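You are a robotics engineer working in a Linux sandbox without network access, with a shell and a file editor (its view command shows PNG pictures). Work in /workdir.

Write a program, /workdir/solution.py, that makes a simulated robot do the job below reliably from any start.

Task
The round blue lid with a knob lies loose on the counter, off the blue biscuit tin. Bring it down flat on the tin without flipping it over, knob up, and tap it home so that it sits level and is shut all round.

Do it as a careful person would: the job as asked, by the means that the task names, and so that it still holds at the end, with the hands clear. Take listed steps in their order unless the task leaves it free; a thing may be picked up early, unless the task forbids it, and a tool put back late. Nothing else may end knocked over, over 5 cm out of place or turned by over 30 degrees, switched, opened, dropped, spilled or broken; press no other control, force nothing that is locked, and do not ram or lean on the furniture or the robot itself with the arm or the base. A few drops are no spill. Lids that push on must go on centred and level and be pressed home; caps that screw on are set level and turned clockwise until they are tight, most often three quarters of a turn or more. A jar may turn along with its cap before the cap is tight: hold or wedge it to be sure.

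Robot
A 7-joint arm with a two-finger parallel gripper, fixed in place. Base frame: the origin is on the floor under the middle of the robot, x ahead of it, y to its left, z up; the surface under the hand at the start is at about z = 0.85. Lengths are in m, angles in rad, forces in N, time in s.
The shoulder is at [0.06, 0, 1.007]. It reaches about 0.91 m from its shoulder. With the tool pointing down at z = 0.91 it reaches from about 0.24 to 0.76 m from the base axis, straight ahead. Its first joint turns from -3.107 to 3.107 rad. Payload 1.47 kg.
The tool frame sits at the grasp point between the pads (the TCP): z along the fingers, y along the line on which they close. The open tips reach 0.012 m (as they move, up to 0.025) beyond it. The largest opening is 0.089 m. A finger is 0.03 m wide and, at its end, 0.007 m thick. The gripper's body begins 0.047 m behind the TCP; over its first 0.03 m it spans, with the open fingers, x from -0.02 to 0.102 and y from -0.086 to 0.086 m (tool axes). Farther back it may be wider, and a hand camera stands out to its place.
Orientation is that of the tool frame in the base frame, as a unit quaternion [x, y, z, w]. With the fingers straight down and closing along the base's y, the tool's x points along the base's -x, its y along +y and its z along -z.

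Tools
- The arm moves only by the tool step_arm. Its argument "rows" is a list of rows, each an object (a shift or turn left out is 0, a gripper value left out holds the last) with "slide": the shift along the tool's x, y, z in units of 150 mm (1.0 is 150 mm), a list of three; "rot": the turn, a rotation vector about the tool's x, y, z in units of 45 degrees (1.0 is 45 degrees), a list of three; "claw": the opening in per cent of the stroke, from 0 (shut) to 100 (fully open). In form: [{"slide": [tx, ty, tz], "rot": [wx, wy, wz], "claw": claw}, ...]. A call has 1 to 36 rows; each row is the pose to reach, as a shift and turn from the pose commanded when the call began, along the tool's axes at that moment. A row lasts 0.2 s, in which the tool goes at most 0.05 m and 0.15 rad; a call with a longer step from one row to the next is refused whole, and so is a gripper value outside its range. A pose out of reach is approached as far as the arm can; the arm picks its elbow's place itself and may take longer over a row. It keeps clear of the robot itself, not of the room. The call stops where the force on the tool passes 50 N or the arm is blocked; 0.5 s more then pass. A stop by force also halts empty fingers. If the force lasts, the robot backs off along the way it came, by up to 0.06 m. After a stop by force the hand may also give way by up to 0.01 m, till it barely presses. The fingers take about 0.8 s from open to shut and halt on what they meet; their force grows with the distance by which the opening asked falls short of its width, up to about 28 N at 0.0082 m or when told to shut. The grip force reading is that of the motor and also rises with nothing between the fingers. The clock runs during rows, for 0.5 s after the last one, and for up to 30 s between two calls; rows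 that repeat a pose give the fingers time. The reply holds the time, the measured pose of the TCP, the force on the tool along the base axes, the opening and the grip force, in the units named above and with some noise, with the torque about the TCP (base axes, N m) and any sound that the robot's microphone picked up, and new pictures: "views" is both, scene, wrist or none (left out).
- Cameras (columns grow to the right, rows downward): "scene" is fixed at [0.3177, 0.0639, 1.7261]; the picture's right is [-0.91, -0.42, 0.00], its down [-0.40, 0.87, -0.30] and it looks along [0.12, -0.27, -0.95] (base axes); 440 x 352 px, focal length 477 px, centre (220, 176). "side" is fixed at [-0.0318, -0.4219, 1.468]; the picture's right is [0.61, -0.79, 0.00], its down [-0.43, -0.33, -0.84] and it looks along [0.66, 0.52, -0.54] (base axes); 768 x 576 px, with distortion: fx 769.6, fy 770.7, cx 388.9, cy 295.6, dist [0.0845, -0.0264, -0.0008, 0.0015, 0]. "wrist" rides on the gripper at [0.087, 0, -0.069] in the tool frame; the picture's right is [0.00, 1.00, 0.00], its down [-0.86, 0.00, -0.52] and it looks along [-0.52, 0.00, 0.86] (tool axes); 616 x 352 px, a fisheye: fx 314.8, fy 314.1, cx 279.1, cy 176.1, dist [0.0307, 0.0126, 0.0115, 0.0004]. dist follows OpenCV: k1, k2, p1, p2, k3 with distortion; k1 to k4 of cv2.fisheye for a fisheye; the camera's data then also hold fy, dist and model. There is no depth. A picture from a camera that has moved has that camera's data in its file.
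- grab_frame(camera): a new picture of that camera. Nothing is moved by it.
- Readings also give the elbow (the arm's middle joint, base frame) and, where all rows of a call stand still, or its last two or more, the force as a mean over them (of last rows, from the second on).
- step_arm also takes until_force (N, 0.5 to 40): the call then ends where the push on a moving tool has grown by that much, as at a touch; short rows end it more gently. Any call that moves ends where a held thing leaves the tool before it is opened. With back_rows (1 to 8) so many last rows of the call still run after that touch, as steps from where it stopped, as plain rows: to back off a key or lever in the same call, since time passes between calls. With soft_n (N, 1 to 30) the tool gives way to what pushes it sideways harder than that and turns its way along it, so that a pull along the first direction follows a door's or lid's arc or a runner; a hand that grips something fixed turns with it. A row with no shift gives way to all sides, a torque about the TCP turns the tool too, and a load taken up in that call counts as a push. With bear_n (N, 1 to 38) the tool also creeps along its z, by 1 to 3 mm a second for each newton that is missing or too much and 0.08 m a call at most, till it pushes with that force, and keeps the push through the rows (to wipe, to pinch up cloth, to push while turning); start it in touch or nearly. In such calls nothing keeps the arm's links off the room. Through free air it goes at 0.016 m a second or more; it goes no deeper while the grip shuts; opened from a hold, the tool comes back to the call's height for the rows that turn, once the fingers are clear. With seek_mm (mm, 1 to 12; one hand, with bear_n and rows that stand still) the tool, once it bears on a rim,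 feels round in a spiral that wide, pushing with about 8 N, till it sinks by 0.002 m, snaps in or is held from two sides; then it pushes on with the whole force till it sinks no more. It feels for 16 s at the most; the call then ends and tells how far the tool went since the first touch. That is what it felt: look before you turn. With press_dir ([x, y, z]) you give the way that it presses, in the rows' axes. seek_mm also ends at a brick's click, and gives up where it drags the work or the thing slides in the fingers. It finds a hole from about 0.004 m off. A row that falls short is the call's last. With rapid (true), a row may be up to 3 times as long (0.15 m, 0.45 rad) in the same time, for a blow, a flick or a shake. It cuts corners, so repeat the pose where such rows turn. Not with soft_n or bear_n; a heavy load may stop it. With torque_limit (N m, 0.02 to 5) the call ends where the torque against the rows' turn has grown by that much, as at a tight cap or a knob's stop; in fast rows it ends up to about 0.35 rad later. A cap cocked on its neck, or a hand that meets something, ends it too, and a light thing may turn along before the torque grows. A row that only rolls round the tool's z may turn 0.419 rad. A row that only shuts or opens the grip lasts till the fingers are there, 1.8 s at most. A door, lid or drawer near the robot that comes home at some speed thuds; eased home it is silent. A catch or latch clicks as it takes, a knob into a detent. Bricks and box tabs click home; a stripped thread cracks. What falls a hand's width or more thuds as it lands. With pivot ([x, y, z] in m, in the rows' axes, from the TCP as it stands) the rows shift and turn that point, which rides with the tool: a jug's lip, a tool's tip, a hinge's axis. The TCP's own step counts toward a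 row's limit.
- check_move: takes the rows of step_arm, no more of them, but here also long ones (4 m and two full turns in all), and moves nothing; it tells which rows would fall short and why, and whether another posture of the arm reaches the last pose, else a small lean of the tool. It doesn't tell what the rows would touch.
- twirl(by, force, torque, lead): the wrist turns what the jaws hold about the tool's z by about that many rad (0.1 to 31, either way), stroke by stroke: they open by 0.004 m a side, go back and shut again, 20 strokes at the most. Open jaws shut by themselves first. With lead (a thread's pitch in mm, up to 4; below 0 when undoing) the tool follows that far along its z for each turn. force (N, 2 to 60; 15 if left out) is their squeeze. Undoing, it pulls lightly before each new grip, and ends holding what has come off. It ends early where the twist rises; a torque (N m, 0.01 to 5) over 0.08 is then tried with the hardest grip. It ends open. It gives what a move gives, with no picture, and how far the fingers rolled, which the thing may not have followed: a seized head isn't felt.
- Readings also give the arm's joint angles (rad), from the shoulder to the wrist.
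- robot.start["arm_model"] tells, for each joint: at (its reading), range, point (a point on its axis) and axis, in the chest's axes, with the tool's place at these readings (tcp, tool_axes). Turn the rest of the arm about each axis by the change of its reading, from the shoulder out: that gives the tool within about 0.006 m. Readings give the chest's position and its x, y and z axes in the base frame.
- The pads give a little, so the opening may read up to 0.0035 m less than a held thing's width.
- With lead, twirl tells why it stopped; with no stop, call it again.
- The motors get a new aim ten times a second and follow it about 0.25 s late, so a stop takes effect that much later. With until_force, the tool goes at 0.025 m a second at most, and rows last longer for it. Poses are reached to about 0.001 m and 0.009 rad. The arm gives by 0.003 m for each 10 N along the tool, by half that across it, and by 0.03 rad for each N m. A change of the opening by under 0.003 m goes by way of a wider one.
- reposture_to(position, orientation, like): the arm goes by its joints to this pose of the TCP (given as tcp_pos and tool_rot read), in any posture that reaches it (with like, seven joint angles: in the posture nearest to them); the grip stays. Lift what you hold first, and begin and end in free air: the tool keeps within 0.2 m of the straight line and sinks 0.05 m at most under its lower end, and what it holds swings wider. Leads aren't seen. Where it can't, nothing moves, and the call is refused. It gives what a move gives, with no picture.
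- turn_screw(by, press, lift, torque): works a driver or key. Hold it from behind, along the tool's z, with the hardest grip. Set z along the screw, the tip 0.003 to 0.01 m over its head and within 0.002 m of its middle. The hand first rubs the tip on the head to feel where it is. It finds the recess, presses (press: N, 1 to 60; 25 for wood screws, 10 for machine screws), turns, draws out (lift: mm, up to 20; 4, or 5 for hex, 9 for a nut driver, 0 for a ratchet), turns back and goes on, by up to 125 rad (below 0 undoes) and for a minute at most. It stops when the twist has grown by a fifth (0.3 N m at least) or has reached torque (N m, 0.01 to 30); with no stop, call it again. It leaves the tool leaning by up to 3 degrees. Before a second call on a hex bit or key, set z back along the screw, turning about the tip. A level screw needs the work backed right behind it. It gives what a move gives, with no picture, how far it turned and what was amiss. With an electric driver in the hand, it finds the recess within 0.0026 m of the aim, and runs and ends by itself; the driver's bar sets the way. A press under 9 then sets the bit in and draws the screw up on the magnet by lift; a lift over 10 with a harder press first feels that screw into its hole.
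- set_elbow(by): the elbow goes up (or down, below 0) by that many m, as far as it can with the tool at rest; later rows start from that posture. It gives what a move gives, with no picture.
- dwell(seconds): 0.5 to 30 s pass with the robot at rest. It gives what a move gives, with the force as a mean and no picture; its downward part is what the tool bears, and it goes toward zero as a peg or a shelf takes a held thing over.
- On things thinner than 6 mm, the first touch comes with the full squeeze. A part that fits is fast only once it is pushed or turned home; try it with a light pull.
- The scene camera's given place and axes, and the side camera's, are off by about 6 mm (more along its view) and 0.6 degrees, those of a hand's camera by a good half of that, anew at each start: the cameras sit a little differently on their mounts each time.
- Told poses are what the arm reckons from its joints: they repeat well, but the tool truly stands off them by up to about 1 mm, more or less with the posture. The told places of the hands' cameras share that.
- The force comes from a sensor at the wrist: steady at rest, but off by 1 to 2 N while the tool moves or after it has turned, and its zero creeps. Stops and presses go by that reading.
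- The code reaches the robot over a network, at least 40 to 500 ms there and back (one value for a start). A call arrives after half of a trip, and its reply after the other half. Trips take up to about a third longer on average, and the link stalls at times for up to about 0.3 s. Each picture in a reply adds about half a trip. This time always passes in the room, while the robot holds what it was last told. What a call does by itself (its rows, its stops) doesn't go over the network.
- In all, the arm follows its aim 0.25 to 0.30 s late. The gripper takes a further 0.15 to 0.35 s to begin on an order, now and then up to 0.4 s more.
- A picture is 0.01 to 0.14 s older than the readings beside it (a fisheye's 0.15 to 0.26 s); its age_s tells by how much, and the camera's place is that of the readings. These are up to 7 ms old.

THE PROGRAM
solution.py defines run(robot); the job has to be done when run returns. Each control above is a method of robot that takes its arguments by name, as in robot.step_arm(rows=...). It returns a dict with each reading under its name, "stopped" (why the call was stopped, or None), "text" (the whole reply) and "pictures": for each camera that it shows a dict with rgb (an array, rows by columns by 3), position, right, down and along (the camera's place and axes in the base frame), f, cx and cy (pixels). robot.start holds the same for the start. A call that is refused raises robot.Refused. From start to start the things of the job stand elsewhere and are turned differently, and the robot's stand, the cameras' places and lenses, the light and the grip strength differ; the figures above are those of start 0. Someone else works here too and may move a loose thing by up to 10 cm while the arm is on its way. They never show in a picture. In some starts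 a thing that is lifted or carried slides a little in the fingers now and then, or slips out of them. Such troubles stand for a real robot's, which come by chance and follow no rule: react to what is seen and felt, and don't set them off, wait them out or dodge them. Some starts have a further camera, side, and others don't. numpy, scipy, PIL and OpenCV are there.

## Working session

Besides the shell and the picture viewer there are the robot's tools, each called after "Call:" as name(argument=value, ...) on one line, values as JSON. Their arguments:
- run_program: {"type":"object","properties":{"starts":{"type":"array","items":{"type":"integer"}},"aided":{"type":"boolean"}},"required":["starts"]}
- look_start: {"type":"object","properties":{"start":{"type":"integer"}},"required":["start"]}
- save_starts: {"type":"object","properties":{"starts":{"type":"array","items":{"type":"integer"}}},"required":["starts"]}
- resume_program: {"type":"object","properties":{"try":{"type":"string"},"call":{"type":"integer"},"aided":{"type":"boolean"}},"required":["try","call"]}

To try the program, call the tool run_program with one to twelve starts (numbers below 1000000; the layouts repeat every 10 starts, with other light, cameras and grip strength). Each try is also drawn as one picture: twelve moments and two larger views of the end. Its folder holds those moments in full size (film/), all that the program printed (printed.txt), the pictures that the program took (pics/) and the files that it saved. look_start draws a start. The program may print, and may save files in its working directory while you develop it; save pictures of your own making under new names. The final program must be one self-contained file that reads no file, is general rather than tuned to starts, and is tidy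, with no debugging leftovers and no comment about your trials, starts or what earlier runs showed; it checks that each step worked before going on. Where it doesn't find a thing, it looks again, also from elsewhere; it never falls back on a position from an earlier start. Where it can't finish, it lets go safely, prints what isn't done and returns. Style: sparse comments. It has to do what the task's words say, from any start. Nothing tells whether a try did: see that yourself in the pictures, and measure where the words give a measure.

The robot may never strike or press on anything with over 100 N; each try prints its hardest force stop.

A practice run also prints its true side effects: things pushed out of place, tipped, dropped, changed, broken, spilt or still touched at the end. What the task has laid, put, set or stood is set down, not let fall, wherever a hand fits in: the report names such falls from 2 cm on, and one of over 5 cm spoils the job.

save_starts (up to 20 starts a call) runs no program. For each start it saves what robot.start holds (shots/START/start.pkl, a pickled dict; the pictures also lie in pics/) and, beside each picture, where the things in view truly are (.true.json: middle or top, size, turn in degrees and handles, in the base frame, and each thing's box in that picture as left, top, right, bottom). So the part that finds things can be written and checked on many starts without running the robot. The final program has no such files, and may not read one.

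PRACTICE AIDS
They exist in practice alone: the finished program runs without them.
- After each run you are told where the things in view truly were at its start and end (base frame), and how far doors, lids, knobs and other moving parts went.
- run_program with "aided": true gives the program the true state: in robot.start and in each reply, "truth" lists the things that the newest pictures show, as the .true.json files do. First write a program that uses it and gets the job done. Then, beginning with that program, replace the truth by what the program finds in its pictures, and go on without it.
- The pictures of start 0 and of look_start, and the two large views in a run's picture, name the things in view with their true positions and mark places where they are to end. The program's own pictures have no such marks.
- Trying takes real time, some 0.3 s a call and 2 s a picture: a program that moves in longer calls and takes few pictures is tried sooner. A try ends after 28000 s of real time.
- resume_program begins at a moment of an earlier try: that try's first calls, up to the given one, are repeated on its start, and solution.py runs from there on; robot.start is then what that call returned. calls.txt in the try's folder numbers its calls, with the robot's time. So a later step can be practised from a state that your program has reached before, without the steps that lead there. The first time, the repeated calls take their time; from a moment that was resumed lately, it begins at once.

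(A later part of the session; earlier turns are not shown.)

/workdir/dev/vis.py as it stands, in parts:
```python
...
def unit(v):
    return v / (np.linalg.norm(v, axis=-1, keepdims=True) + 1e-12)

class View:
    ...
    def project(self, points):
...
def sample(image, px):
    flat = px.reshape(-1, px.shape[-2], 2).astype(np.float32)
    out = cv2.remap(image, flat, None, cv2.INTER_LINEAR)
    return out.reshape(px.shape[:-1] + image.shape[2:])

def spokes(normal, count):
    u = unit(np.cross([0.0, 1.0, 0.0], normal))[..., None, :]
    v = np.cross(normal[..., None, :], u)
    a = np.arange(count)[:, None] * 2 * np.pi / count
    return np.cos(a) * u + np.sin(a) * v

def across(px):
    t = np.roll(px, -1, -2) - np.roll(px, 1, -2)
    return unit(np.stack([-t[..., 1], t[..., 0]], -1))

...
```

View /tmp/a.png

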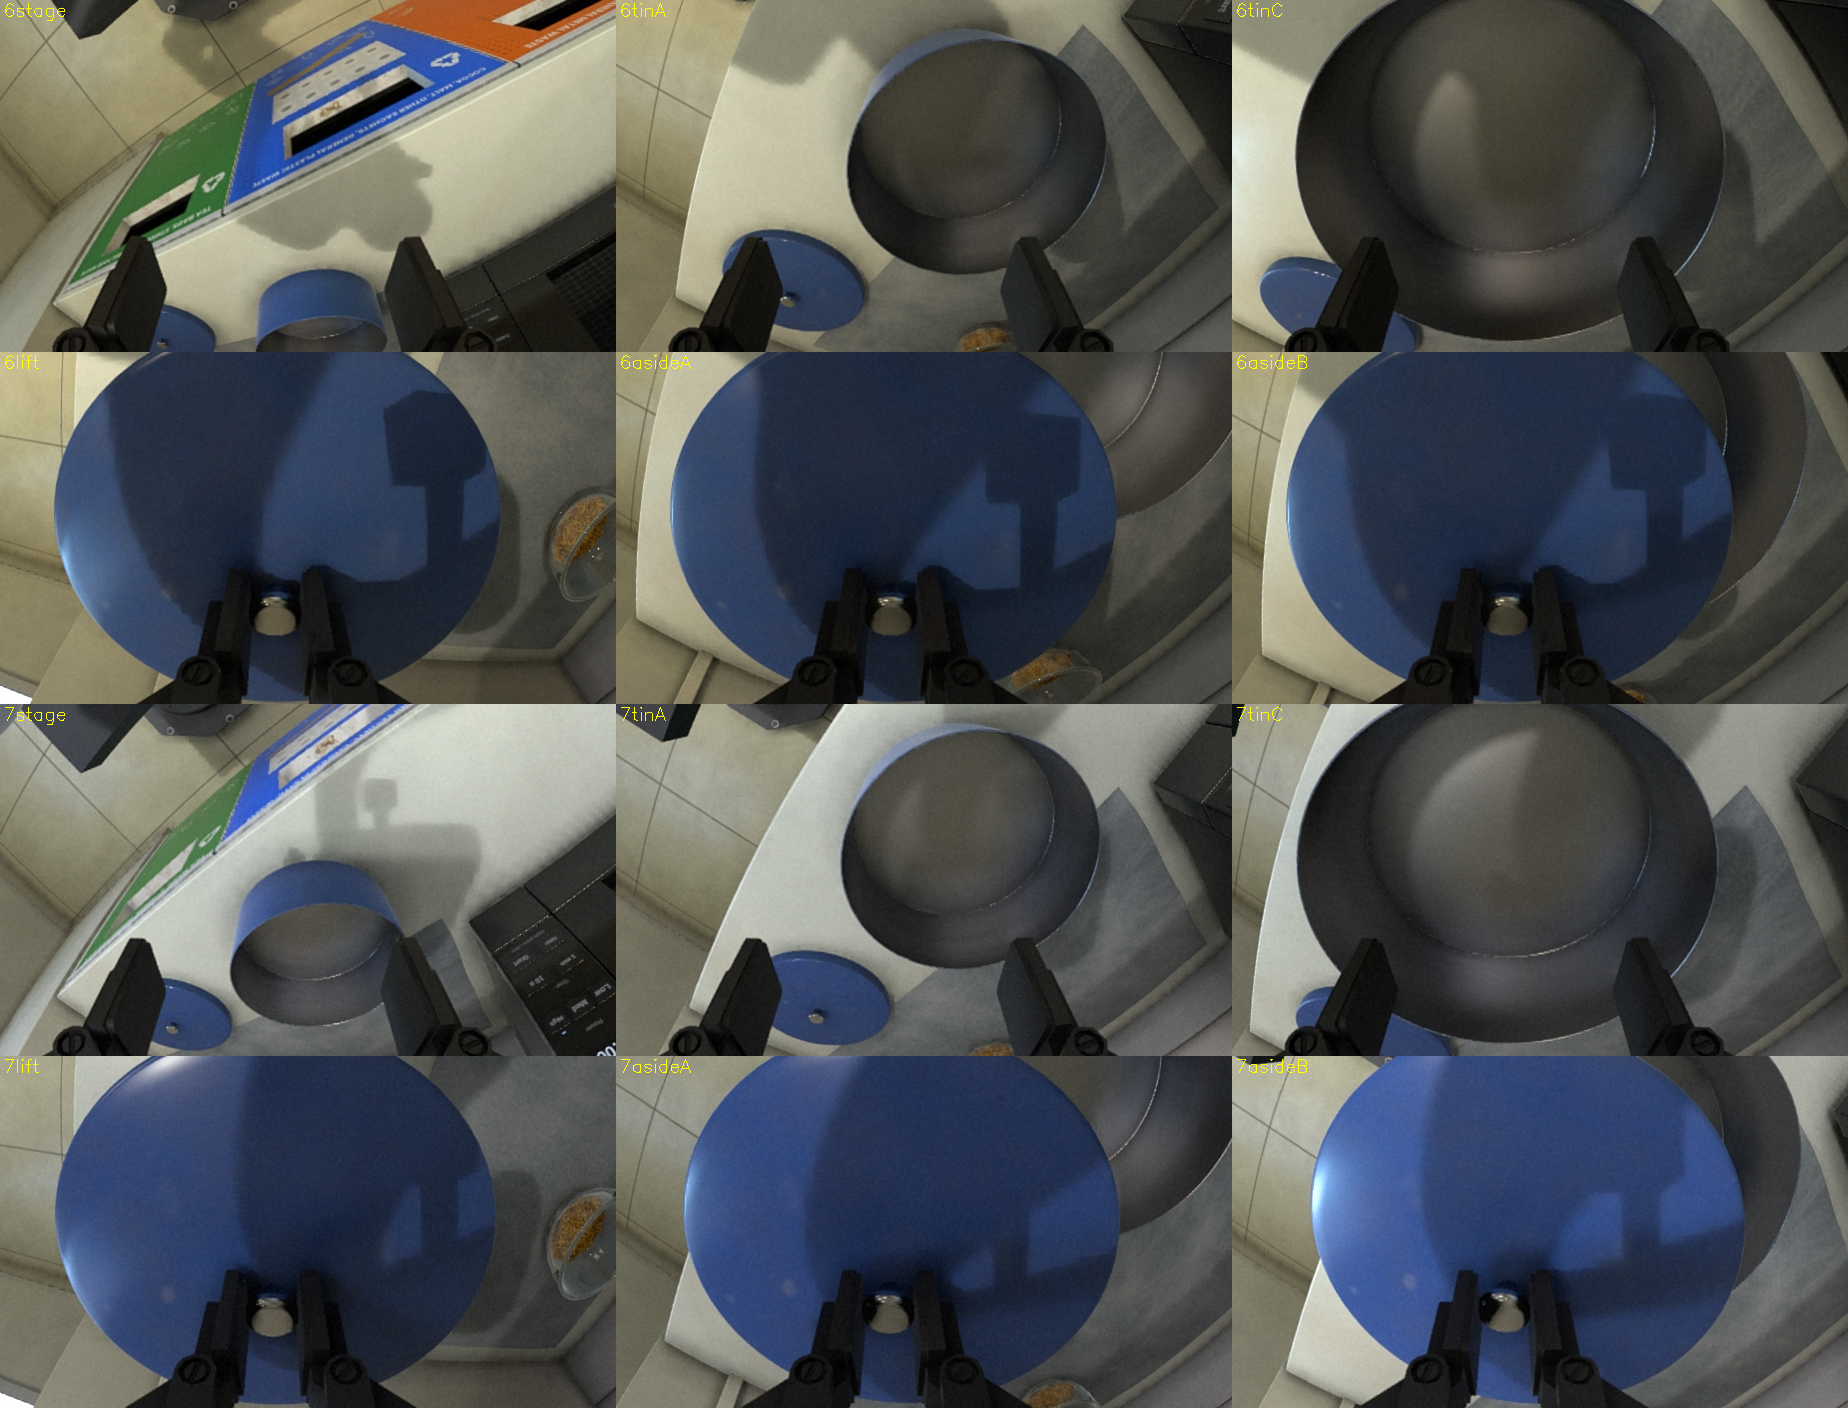

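```bash
cd /workdir; cat > dev/t2.py <<'E'
import sys,pickle; sys.path.insert(0,'dev')
from vis import *
def nrm(q): return unit(np.array([q[3],q[4],1.]))
def fit(v,q,R,lid):
    for w in (20,10,5,3,3):
        px=v.project(q[:3]+R*spokes(nrm(q),240)); n=across(px)
        t=np.arange(-w,w+.01,0.25); P=px[:,None]+t[:,None]*n[:,None]
        g=np.linalg.norm(sample(v.rgb,P+n[:,None]*.5)-sample(v.rgb,P-n[:,None]*.5),axis=-1)
        if lid: g*=sample(v.blue,P-3*n[:,None])*(1-sample(v.blue,P+3*n[:,None]))>0.3
        ok=(sample(v.free,P+2*n[:,None]).min(1)>.99)&(sample(v.free,P-2*n[:,None]).min(1)>.99)&(g.max(1)>3)
        e=px+t[g.argmax(1)][:,None]*n
        q=least_squares(lambda q:((v.project(q[:3]+R*spokes(nrm(q),240))-e)*n).sum(1)[ok],q,loss='cauchy',f_scale=w/6,x_scale=[.001]*3+[.01]*2).x
    return q
rows=[]
for tag,R,dz in (('tinC',0.098,0.035),('over',0.1005,0.028)):
  for s in (1,3,4,5,6,8,10):
    r=[r for r in pickle.load(open(f'runs/007_start{s}/rec.pkl','rb')) if r['tag']==tag][0]
    v=View(r['pic'],(r['pos'],Rot.from_quat(r['rot']),r['w']))
    q=fit(v,np.r_[r['pos']-[0,0,dz],0,0],R,tag=='over')
    tr=r['truth']['lid' if tag=='over' else 'biscuit tin']
    print(s,tag,np.round(Rot.from_quat(r['rot']).inv().apply(q[:3]-np.r_[tr['centre'][:2],tr['centre'][2]+(0 if tag=='over' else 0.0425)])*1000,2),np.round(np.degrees(q[3:]),2))
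    px=v.project(q[:3]+R*spokes(nrm(q),1400)); n=across(px); t=np.arange(-8,8,0.2)
    im=sample(r['pic']['rgb'].astype(np.float32),px[None]+t[:,None,None]*n[None]); im=255*(im/255)**.7; im[40,::12]=(255,0,0); im[0]=255
    rows.append(im)
cv2.imwrite('/tmp/a.png',np.vstack(rows)[...,::-1].astype(np.uint8))
E
python3 dev/t2.py
```

```text
1 tinC [1.35 1.17 2.51] [ 0.24 -0.18]
3 tinC [-0.2  -3.86 -1.24] [0.75 0.06]
4 tinC [ 2.96 -2.36 -3.54] [-0.31 -0.35]
5 tinC [-0.55 -2.16  3.12] [-0.03 -0.38]
6 tinC [-2.12 -2.7   0.24] [0.36 0.11]
8 tinC [-0.25  0.23 -1.24] [-0.05 -0.43]
10 tinC [ 0.95  1.65 -1.45] [1.27 0.07]
1 over [1.87 0.65 4.28] [-1.13 -0.49]
3 over [ 0.4  -3.37  2.  ] [-0.51  0.18]
4 over [ 1.96 -2.27 -0.33] [-0.89 -0.72]
5 over [-1.17 -0.84  5.05] [-0.36  0.02]
6 over [-2.27 -3.17  1.1 ] [-0.21  0.32]
8 over [0.09 0.46 0.13] [-0.42  0.43]
10 over [1.62 2.36 0.33] [0.32 0.56]
```

View /tmp/a.png

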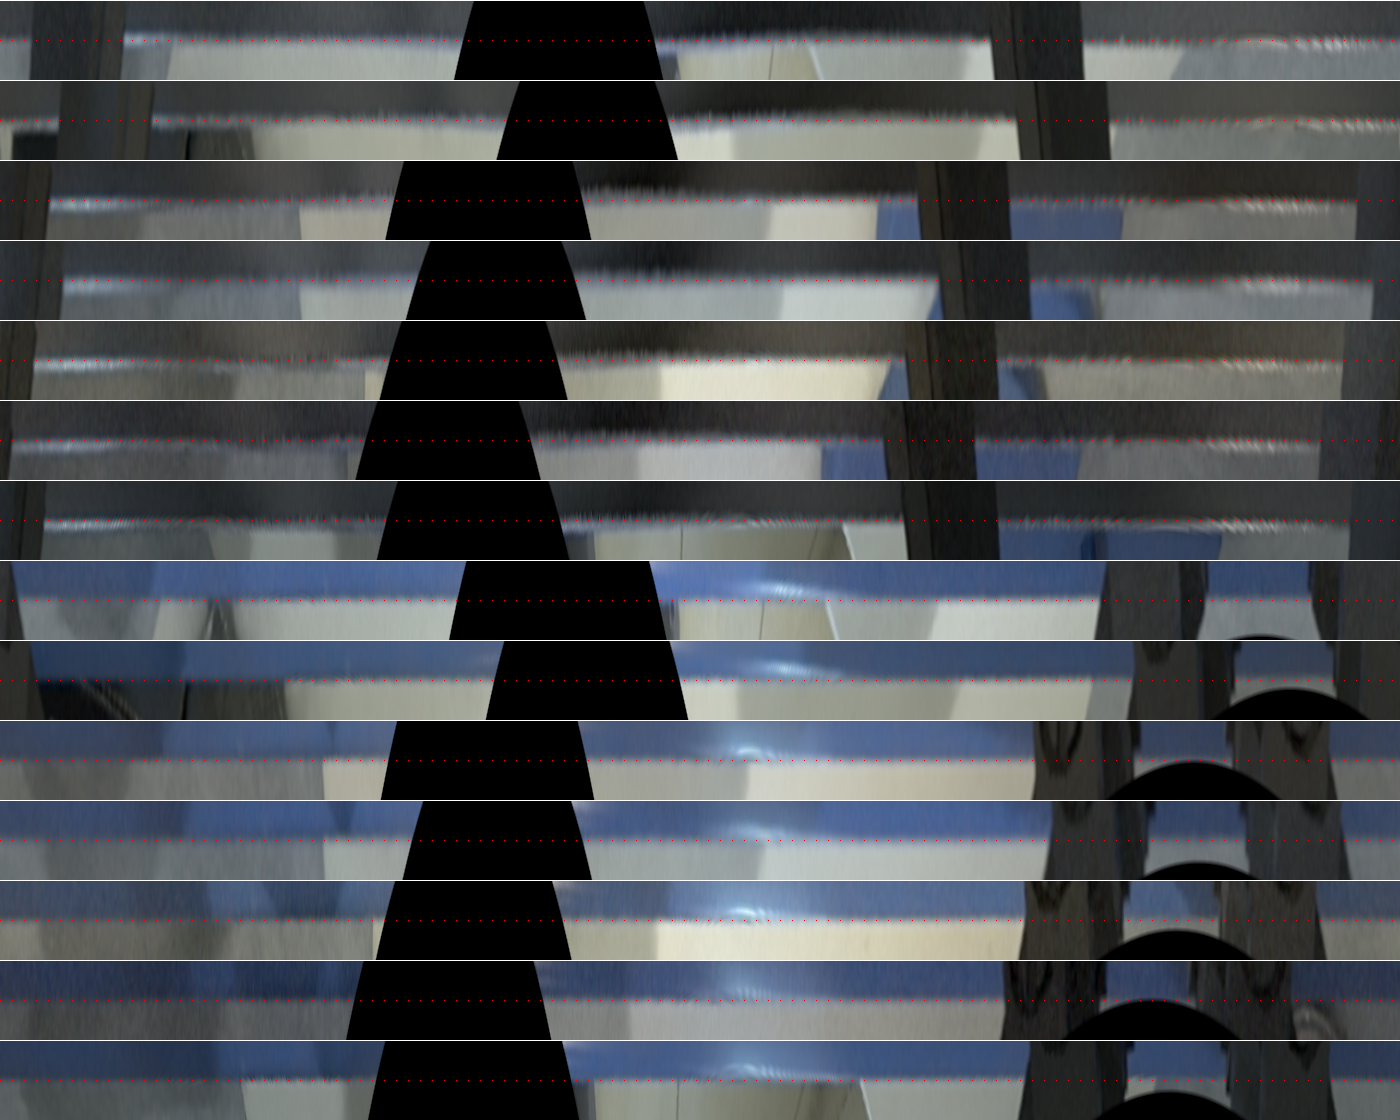

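```bash
cd /workdir; ls; ls dev; cat dev/base.py; cat dev/vis.py
```

```text
dev
pics
runs
shots
solution.py
start0
base.py
e1.py
e2.py
e3.py
e4.py
e5.py
mont.py
recm.py
t1.py
t2.py
vis.py
import numpy as np, pickle
from scipy.spatial.transform import Rotation as Rot
DOWN = Rot.from_quat([0,1,0,0])
class Arm:
    def __init__(s, robot):
        s.robot=robot; s.r=robot.start; s.truth={}; s.note(s.r)
    def note(s,r):
        s.r=r
        if 'heard' in r['text']: print('   *** ',r['time_s'],r.get('heard'),[l for l in r['text'].split('\n') if 'heard' in l])
        for t in r.get('truth') or []: s.truth[t['name']]=t
        return r
    @property
    def p(s): return np.array(s.r['tcp_pos'])
    @property
    def R(s): return Rot.from_quat(s.r['tool_rot'])
    def log(s,tag):
        r=s.r
        extra=[l for l in r['text'].split('\n') if not l.startswith(('time_s','tcp_pos','tool_rot','wrist_force','torque','gripper_w','grip_f','joint','elbow','chest','truth'))]
        print(tag,'t',r['time_s'],r['tcp_pos'],np.round((s.R*DOWN.inv()).as_rotvec(),3),'F',r['wrist_force'],'T',r['torque'],'w',r['gripper_width'],r['grip_force'],(r['stopped'] or '')[:18],[e for e in extra if not e.startswith('stopped in')])
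    def tr(s):
        print('     ',[(n[:3],t['centre'],t['yaw'],t['tilt'],t['foot_top_z']) for n,t in s.truth.items() if n in ('biscuit tin','lid')])
    def go(s,p,R=DOWN,claw=None,step=0.04,hold=0,**kw):
        d=s.R.inv().apply(np.array(p)-s.p); w=(s.R.inv()*R).as_rotvec()
        n=int(max(1,np.ceil(np.linalg.norm(d)/step),np.ceil(np.linalg.norm(w)/0.13)))
        rows=[dict(slide=list(d*k/n/0.15),rot=list(w*k/n/(np.pi/4))) for k in list(range(1,n+1))+[n]*hold]
        if claw is not None:
            for r in rows: r['claw']=claw
        return s.note(s.robot.step_arm(rows=rows,**kw))
    def rel(s,d,n=1,hold=0,**kw):
        d=s.R.inv().apply(d)
        rows=[dict(slide=list(d*k/n/0.15)) for k in list(range(1,n+1))+[n]*hold]
        return s.note(s.robot.step_arm(rows=rows,**kw))
    def claw(s,c,n=1,**kw):
        return s.note(s.robot.step_arm(rows=[dict(claw=c)]*n,**kw))
    def look(s,cams=('wrist',)):
        for c in cams:
            r=s.robot.grab_frame(camera=c)
            for t in r.get('truth') or []: s.truth[t['name']]=t
        return r
import cv2
import numpy as np
from scipy import ndimage
from scipy.optimize import least_squares
from scipy.spatial.transform import Rotation as Rot

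COUNTER_Z = 0.85
TIN_R, TIN_H = 0.098, 0.085
LID_R, LID_H = 0.101, 0.017
UP = np.array([0.0, 0.0, 1.0])

def unit(v):
    return v / (np.linalg.norm(v, axis=-1, keepdims=True) + 1e-12)

class View:
    def __init__(self, pic, hand=None):
        self.pic = pic
        self.eye = np.array(pic["position"], float)
        self.axes = np.array([pic["right"], pic["down"], pic["along"]], float)
        self.rgb = cv2.GaussianBlur(np.asarray(pic["rgb"], np.float32), (0, 0), 0.7)
        self.log = np.log(self.rgb + 12)
        tint = self.log[..., 2] - 0.6 * self.log[..., 0] - 0.4 * self.log[..., 1]
        self.tint = tint - np.percentile(tint, 20)
        self.blue = np.clip((self.tint - 0.35) / 0.2, 0, 1)
        self.free = np.ones(tint.shape, np.float32)
        if hand is not None:
            pos, rot, width = hand
            for side in (-1, 1):
                y = width / 2
                for box in (((-.019, .019), (y - .004, y + .014), (-.03, .028 - 1.6*width**2)),((-.02, .02), (y - .006, y + .04), (-.05, -.012 - 1.6*width**2))):
                    corners = np.stack(np.meshgrid(*box), -1).reshape(-1, 3) * [1, side, 1]
                    self.hide(pos + rot.apply(corners))

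    def hide(self, points):
        cv2.fillConvexPoly(self.free, cv2.convexHull(np.round(self.project(points)).astype(np.int32)), 0)

    def project(self, points):
        x, y, z = np.moveaxis((points - self.eye) @ self.axes.T, -1, 0)
        pic, k = self.pic, self.pic.get("dist")
        if pic.get("model") == "fisheye":
            r = np.hypot(x, y) + 1e-12
            t = np.minimum(np.arctan2(r, z), 1.6)
            scale = t * np.polyval([*k[3::-1], 1], t * t) / r
            x, y = x * scale, y * scale
        else:
            z = np.maximum(z, np.hypot(x, y))
            x, y = x / z, y / z
            if k is not None:
                r2 = x * x + y * y
                scale = np.polyval([k[4], k[1], k[0], 1], r2) + 2 * (k[2] * y + k[3] * x)
                x, y = x * scale + k[3] * r2, y * scale + k[2] * r2
        return np.stack([pic["f"] * x + pic["cx"], pic.get("fy", pic["f"]) * y + pic["cy"]], -1)

def sample(image, px):
    flat = px.reshape(-1, px.shape[-2], 2).astype(np.float32)
    out = cv2.remap(image, flat, None, cv2.INTER_LINEAR)
    return out.reshape(px.shape[:-1] + image.shape[2:])

def spokes(normal, count):
    u = unit(np.cross([0.0, 1.0, 0.0], normal))[..., None, :]
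    v = np.cross(normal[..., None, :], u)
    a = np.arange(count)[:, None] * 2 * np.pi / count
    return np.cos(a) * u + np.sin(a) * v

def across(px):
    t = np.roll(px, -1, -2) - np.roll(px, 1, -2)
    return unit(np.stack([-t[..., 1], t[..., 0]], -1))

def lid_score(view, top, normal):
    out = spokes(normal, 32)
    ring = top[:, None] + LID_R * out
    near = ((view.eye - ring) * out).sum(-1, keepdims=True) > 0
    ring = ring - near * LID_H * normal[..., None, :]
    a, b = view.project(ring - 0.008 * out), view.project(ring + 0.008 * out)
    seen = sample(view.free, a) * sample(view.free, b)
    edge = (seen * sample(view.blue, a) * (1 - sample(view.blue, b))).mean(-1)
    face = view.project(top[:, None] + out * np.resize([0.035, 0.07], (32, 1)))
    free = sample(view.free, face)
    return edge * ((sample(view.blue, face) * free).sum(-1) / (free.sum(-1) + 1)) ** 2

def tin_score(view, top, normal):
    out = spokes(normal, 32)
    ring = top[:, None] + TIN_R * out
    a, b = view.project(ring - 0.007 * out), view.project(ring + 0.007 * out)
    seen = sample(view.free, a) * sample(view.free, b)
    step = np.linalg.norm(sample(view.log, a) - sample(view.log, b), axis=-1)
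    edge = (seen * np.minimum(step / 0.5, 1)).mean(-1)
    hollow = 1 - sample(view.blue, view.project(top[:, None] + out * np.resize([0.04, 0.085], (32, 1)))).mean(-1)
    near = np.clip((unit(view.eye - ring) * out).sum(-1) * 5, 0, 1)
    wall = view.project(ring - TIN_H / 2 * UP)
    foot = view.project(ring - TIN_H * UP + 0.012 * out)
    near = near * sample(view.free, wall)
    paint = (near * sample(view.blue, wall) * (1 - sample(view.blue, foot))).sum(-1)
    return edge * hollow ** 2 * (paint + 0.5) / (near.sum(-1) + 2)

def scan(views, score, height):
    grid = np.stack(np.meshgrid(np.arange(0.25, 0.95, 0.01), np.arange(-0.7, 0.7, 0.01), [COUNTER_Z + height]), -1)[:, :, 0]
    maps = [score(v, grid.reshape(-1, 3), UP).reshape(grid.shape[:2]) for v in views]
    total = sum(ndimage.maximum_filter(m, 3) + 0.1 * m for m in maps)
    best = np.unravel_index(total.argmax(), total.shape)
    far = np.linalg.norm(grid-grid[best],axis=-1)>0.08
    return grid[best], total[best], total[far].max(), [round(float(ndimage.maximum_filter(m, 3)[best]),2) for m in maps]
```

```bash
cd /workdir; cat dev/e5.py; cat dev/t2.py; cat dev/t1.py; cat dev/recm.py; cat dev/mont.py; nproc
```

```text
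def facing(psi): return Rot.from_rotvec([0,0,psi])*DOWN
def az(p): return np.arctan2(p[1],p[0]-0.06)
def run(robot):
    a=Arm(robot); rec=[]
    def shot(tag,cams=('wrist',)):
        for c in cams:
            r=a.look((c,)); rec.append(dict(tag=tag,cam=c,pic=r['pictures'][c],pos=a.p,rot=a.r['tool_rot'],w=a.r['gripper_width'],truth=dict(a.truth)))
        print(tag,a.r['tcp_pos'],a.r['joint angles'],a.r['elbow'],a.r['stopped']); a.tr()
        pickle.dump(rec,open('rec.pkl','wb'))
    V=[View(p,(a.p,a.R,0.089) if k=='wrist' else None) for k,p in a.r['pictures'].items()]
    T=scan(V,tin_score,TIN_H)[0]; L=scan(V,lid_score,LID_H)[0]
    print(a.r['joint angles'])
    sign=np.sign(a.r['joint angles'][6])
    S=np.array([0.36,0.08,1.09])
    a.go([min(a.p[0],0.4),a.p[1],1.09],a.R)
    a.go(S,facing(az(S)+sign*0.8)); print(a.r['joint angles'])
    if sign>0:
        tot=-(2*np.pi-1.6)
        a.note(robot.step_arm(rows=[dict(rot=[0,0,tot*k/13/(np.pi/4)]) for k in range(1,14)])); a.log('roll'); print(a.r['joint angles'])
    a.note(robot.set_elbow(by=0.2)); a.log('elbow')
    a.go(S,facing(az(S)-0.8)); shot('stage',('wrist','scene'))
    def tin(): return np.array(a.truth['biscuit tin']['centre'][:2]+[0.935])
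    R=facing(az(T)-0.95)
    a.go(T+R.apply([0.02,-0.06,-0.12]),R,hold=1); shot('tinA')
    a.go(tin()+R.apply([0.02,0.03,-0.12]),R,hold=1); shot('tinB')
    a.go(tin()+R.apply([0,0,-0.035]),R,hold=1); shot('tinC')
    a.go(tin()+[0,0,0.09],R)
    RL=facing(az(L)-0.8)
    a.go(L+RL.apply([0.02,0,-0.15]),RL,hold=1); shot('lidA')
    L=np.array(a.truth['lid']['centre'])
    a.go(L+[0,0,0.07],RL,claw=55,hold=2); shot('lidB')
    L=np.array(a.truth['lid']['centre'])
    a.go(L+[0,0,0.04],RL,step=0.01)
    a.rel([0,0,-0.025],n=12,until_force=2); a.log('touch'); a.rel([0,0,0.004]); shot('pre'); a.claw(0); a.log('grip'); shot('grip')
    a.rel([0,0,0.105],n=6,hold=1); shot('lift',('wrist','scene'))
    a.go(tin()+[-0.03,-0.15,0.062],R,step=0.02,hold=1); shot('asideA',('wrist','scene'))
    a.go(tin()+[-0.045,-0.06,0.062],R,step=0.02,hold=1); shot('asideB')
    a.go(tin()+[0,0,0.05],R,step=0.02,hold=1); shot('over')
    a.rel([0,0,-0.028],n=20,until_force=2); a.log('set'); shot('set')
    a.claw(55); a.rel([0,0,0.07],n=3,hold=1); shot('end')
import sys,pickle; sys.path.insert(0,'dev')
from vis import *
def nrm(q): return unit(np.array([q[3],q[4],1.]))
def fit(v,q,R,lid):
    for w in (20,10,5,3,3):
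        px=v.project(q[:3]+R*spokes(nrm(q),240)); n=across(px)
        t=np.arange(-w,w+.01,0.25); P=px[:,None]+t[:,None]*n[:,None]
        g=np.linalg.norm(sample(v.rgb,P+n[:,None]*.5)-sample(v.rgb,P-n[:,None]*.5),axis=-1)
        if lid: g*=sample(v.blue,P-3*n[:,None])*(1-sample(v.blue,P+3*n[:,None]))>0.3
        ok=(sample(v.free,P+2*n[:,None]).min(1)>.99)&(sample(v.free,P-2*n[:,None]).min(1)>.99)&(g.max(1)>3)
        e=px+t[g.argmax(1)][:,None]*n
        q=least_squares(lambda q:((v.project(q[:3]+R*spokes(nrm(q),240))-e)*n).sum(1)[ok],q,loss='cauchy',f_scale=w/6,x_scale=[.001]*3+[.01]*2).x
    return q
rows=[]
for tag,R,dz in (('tinC',0.098,0.035),('over',0.1005,0.028)):
  for s in (1,3,4,5,6,8,10):
    r=[r for r in pickle.load(open(f'runs/007_start{s}/rec.pkl','rb')) if r['tag']==tag][0]
    v=View(r['pic'],(r['pos'],Rot.from_quat(r['rot']),r['w']))
    q=fit(v,np.r_[r['pos']-[0,0,dz],0,0],R,tag=='over')
    tr=r['truth']['lid' if tag=='over' else 'biscuit tin']
    print(s,tag,np.round(Rot.from_quat(r['rot']).inv().apply(q[:3]-np.r_[tr['centre'][:2],tr['centre'][2]+(0 if tag=='over' else 0.0425)])*1000,2),np.round(np.degrees(q[3:]),2))
    px=v.project(q[:3]+R*spokes(nrm(q),1400)); n=across(px); t=np.arange(-8,8,0.2)
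    im=sample(r['pic']['rgb'].astype(np.float32),px[None]+t[:,None,None]*n[None]); im=255*(im/255)**.7; im[40,::12]=(255,0,0); im[0]=255
    rows.append(im)
cv2.imwrite('/tmp/a.png',np.vstack(rows)[...,::-1].astype(np.uint8))
import sys,pickle,json,time; sys.path.insert(0,'dev')
from vis import *
for s in range(40):
    d=pickle.load(open(f'shots/{s}/start.pkl','rb'))
    T={t['name']:t for t in json.load(open(f'shots/{s}/pics/000_scene.true.json'))['things']}
    t0=time.time()
    V=[View(p,(np.array(d['tcp_pos']),Rot.from_quat(d['tool_rot']),d['gripper_width']) if k=='wrist' else None) for k,p in d['pictures'].items() if k!='side']
    t=scan(V,tin_score,TIN_H); l=scan(V,lid_score,LID_H)
    print(s,'tin err',np.round((t[0]-T['biscuit tin']['centre'])[:2]*1000),'%.2f %.2f'%t[1:3],t[3],'lid',l[0][:2].round(2),'%.2f %.2f'%l[1:3],l[3],'%.1fs'%(time.time()-t0))
    if s<6:
        v=V[1]; cv2.imwrite(f'/tmp/f{s}.png',(v.rgb*(0.5+0.5*v.free[...,None])+(1-v.free[...,None])*[60,0,0]+v.blue[...,None]*[0,80,0])[...,::-1])
import sys,pickle,cv2,numpy as np
ims=[]
for s in sys.argv[2].split(','):
    for r in pickle.load(open(f'runs/007_start{s}/rec.pkl','rb')):
        if r['cam']=='wrist' and r['tag'] in sys.argv[1].split(','):
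            ims.append(cv2.putText(r['pic']['rgb'][...,::-1].copy(),s+r['tag'],(3,16),0,0.6,(0,255,255),1))
ims+=[ims[0]*0]*(-len(ims)%3)
cv2.imwrite('/tmp/a.png',np.vstack([np.hstack(ims[i:i+3]) for i in range(0,len(ims),3)]))
import sys,cv2,numpy as np
out,cols,*fs=sys.argv[1:]; cols=int(cols)
ims=[cv2.imread(f) for f in fs]; h,w=ims[0].shape[:2]
ims=[cv2.putText(cv2.resize(i,(w,h)),f[-32:],(3,14),0,0.45,(0,255,255),1) for i,f in zip(ims,fs)]
ims+=[ims[0]*0]*(-len(ims)%cols)
cv2.imwrite(out,np.vstack([np.hstack(ims[i:i+cols]) for i in range(0,len(ims),cols)]))
2
```

```bash
cd /workdir; python dev/recm.py tinA,tinB,tinC,lidA,lidB,pre,lift,asideA,asideB,over,set,end 3; python - <<'E'
import pickle
d=pickle.load(open('shots/0/start.pkl','rb'))
for k,v in d.items():
    if k not in('pictures','text'): print(k,v)
print({k:(v if k!='rgb' else v.shape) for k,v in d['pictures']['wrist'].items()})
E
```

```text
stopped None
time_s 0.0
tcp_pos [0.4272, -0.1719, 1.1559]
tool_rot [0.0, 1.0, 0.0, -0.001]
wrist_force [0.0, 0.0, 0.0]
torque [0.0, 0.0, 0.0]
gripper_width 0.0888
grip_force 0.0
joint angles [-0.817, -0.215, 0.319, 1.712, 0.068, 1.635, 2.642]
elbow [0.0621, 0.0208, 1.3039]
chest position [-0.0, -0.0, 1.0071]
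chest axes [[1.0, -0.0002, 0.0], [0.0002, 1.0, 0.0], [0.0, 0.0, 1.0]]
arm_model {'at': [-0.81647, -0.21537, 0.3194, 1.71234, 0.06754, 1.63502, 2.64243], 'range': [[-3.05433, 3.05433], [-2.02458, 2.05949], [-3.05433, 3.05433], [-0.05236, 3.15905], [-3.05433, 3.05433], [-1.65806, 3.10669], [-3.05433, 3.05433]], 'point': [[0.06, 0.0, 0.0], [0.06, 0.0, 0.0], [0.0171, 0.0456, 0.2862], [0.0625, 0.0214, 0.2969], [0.3607, -0.1355, 0.3957], [0.3607, -0.1355, 0.3957], [0.4273, -0.1718, 0.2986]], 'axis': [[0.0, 0.0, 1.0], [0.7288, 0.6847, 0.0], [-0.1463, 0.1557, 0.9769], [0.4818, 0.8737, -0.0671], [0.876, -0.4783, 0.0631], [0.4792, 0.8777, 0.0002], [-0.0009, 0.0007, -1.0]], 'slides': [False, False, False, False, False, False, False], 'tcp': [0.4272, -0.1717, 0.1488], 'tool_axes': [[-1.0, 0.0006, 0.0009], [0.0006, 1.0, 0.0007], [-0.0009, 0.0007, -1.0]]}
{'position': array([ 0.3409, -0.1705,  1.225 ]), 'right': array([7.e-04, 1.e+00, 6.e-04]), 'down': array([ 0.8564, -0.0009,  0.5164]), 'along': array([ 5.164e-01,  2.000e-04, -8.564e-01]), 'f': 314.8, 'cx': 279.1, 'cy': 176.1, 'fy': 314.1, 'dist': array([0.0307, 0.0126, 0.0115, 0.0004]), 'model': 'fisheye', 'age_s': 0.21, 'rgb': (352, 616, 3)}
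```

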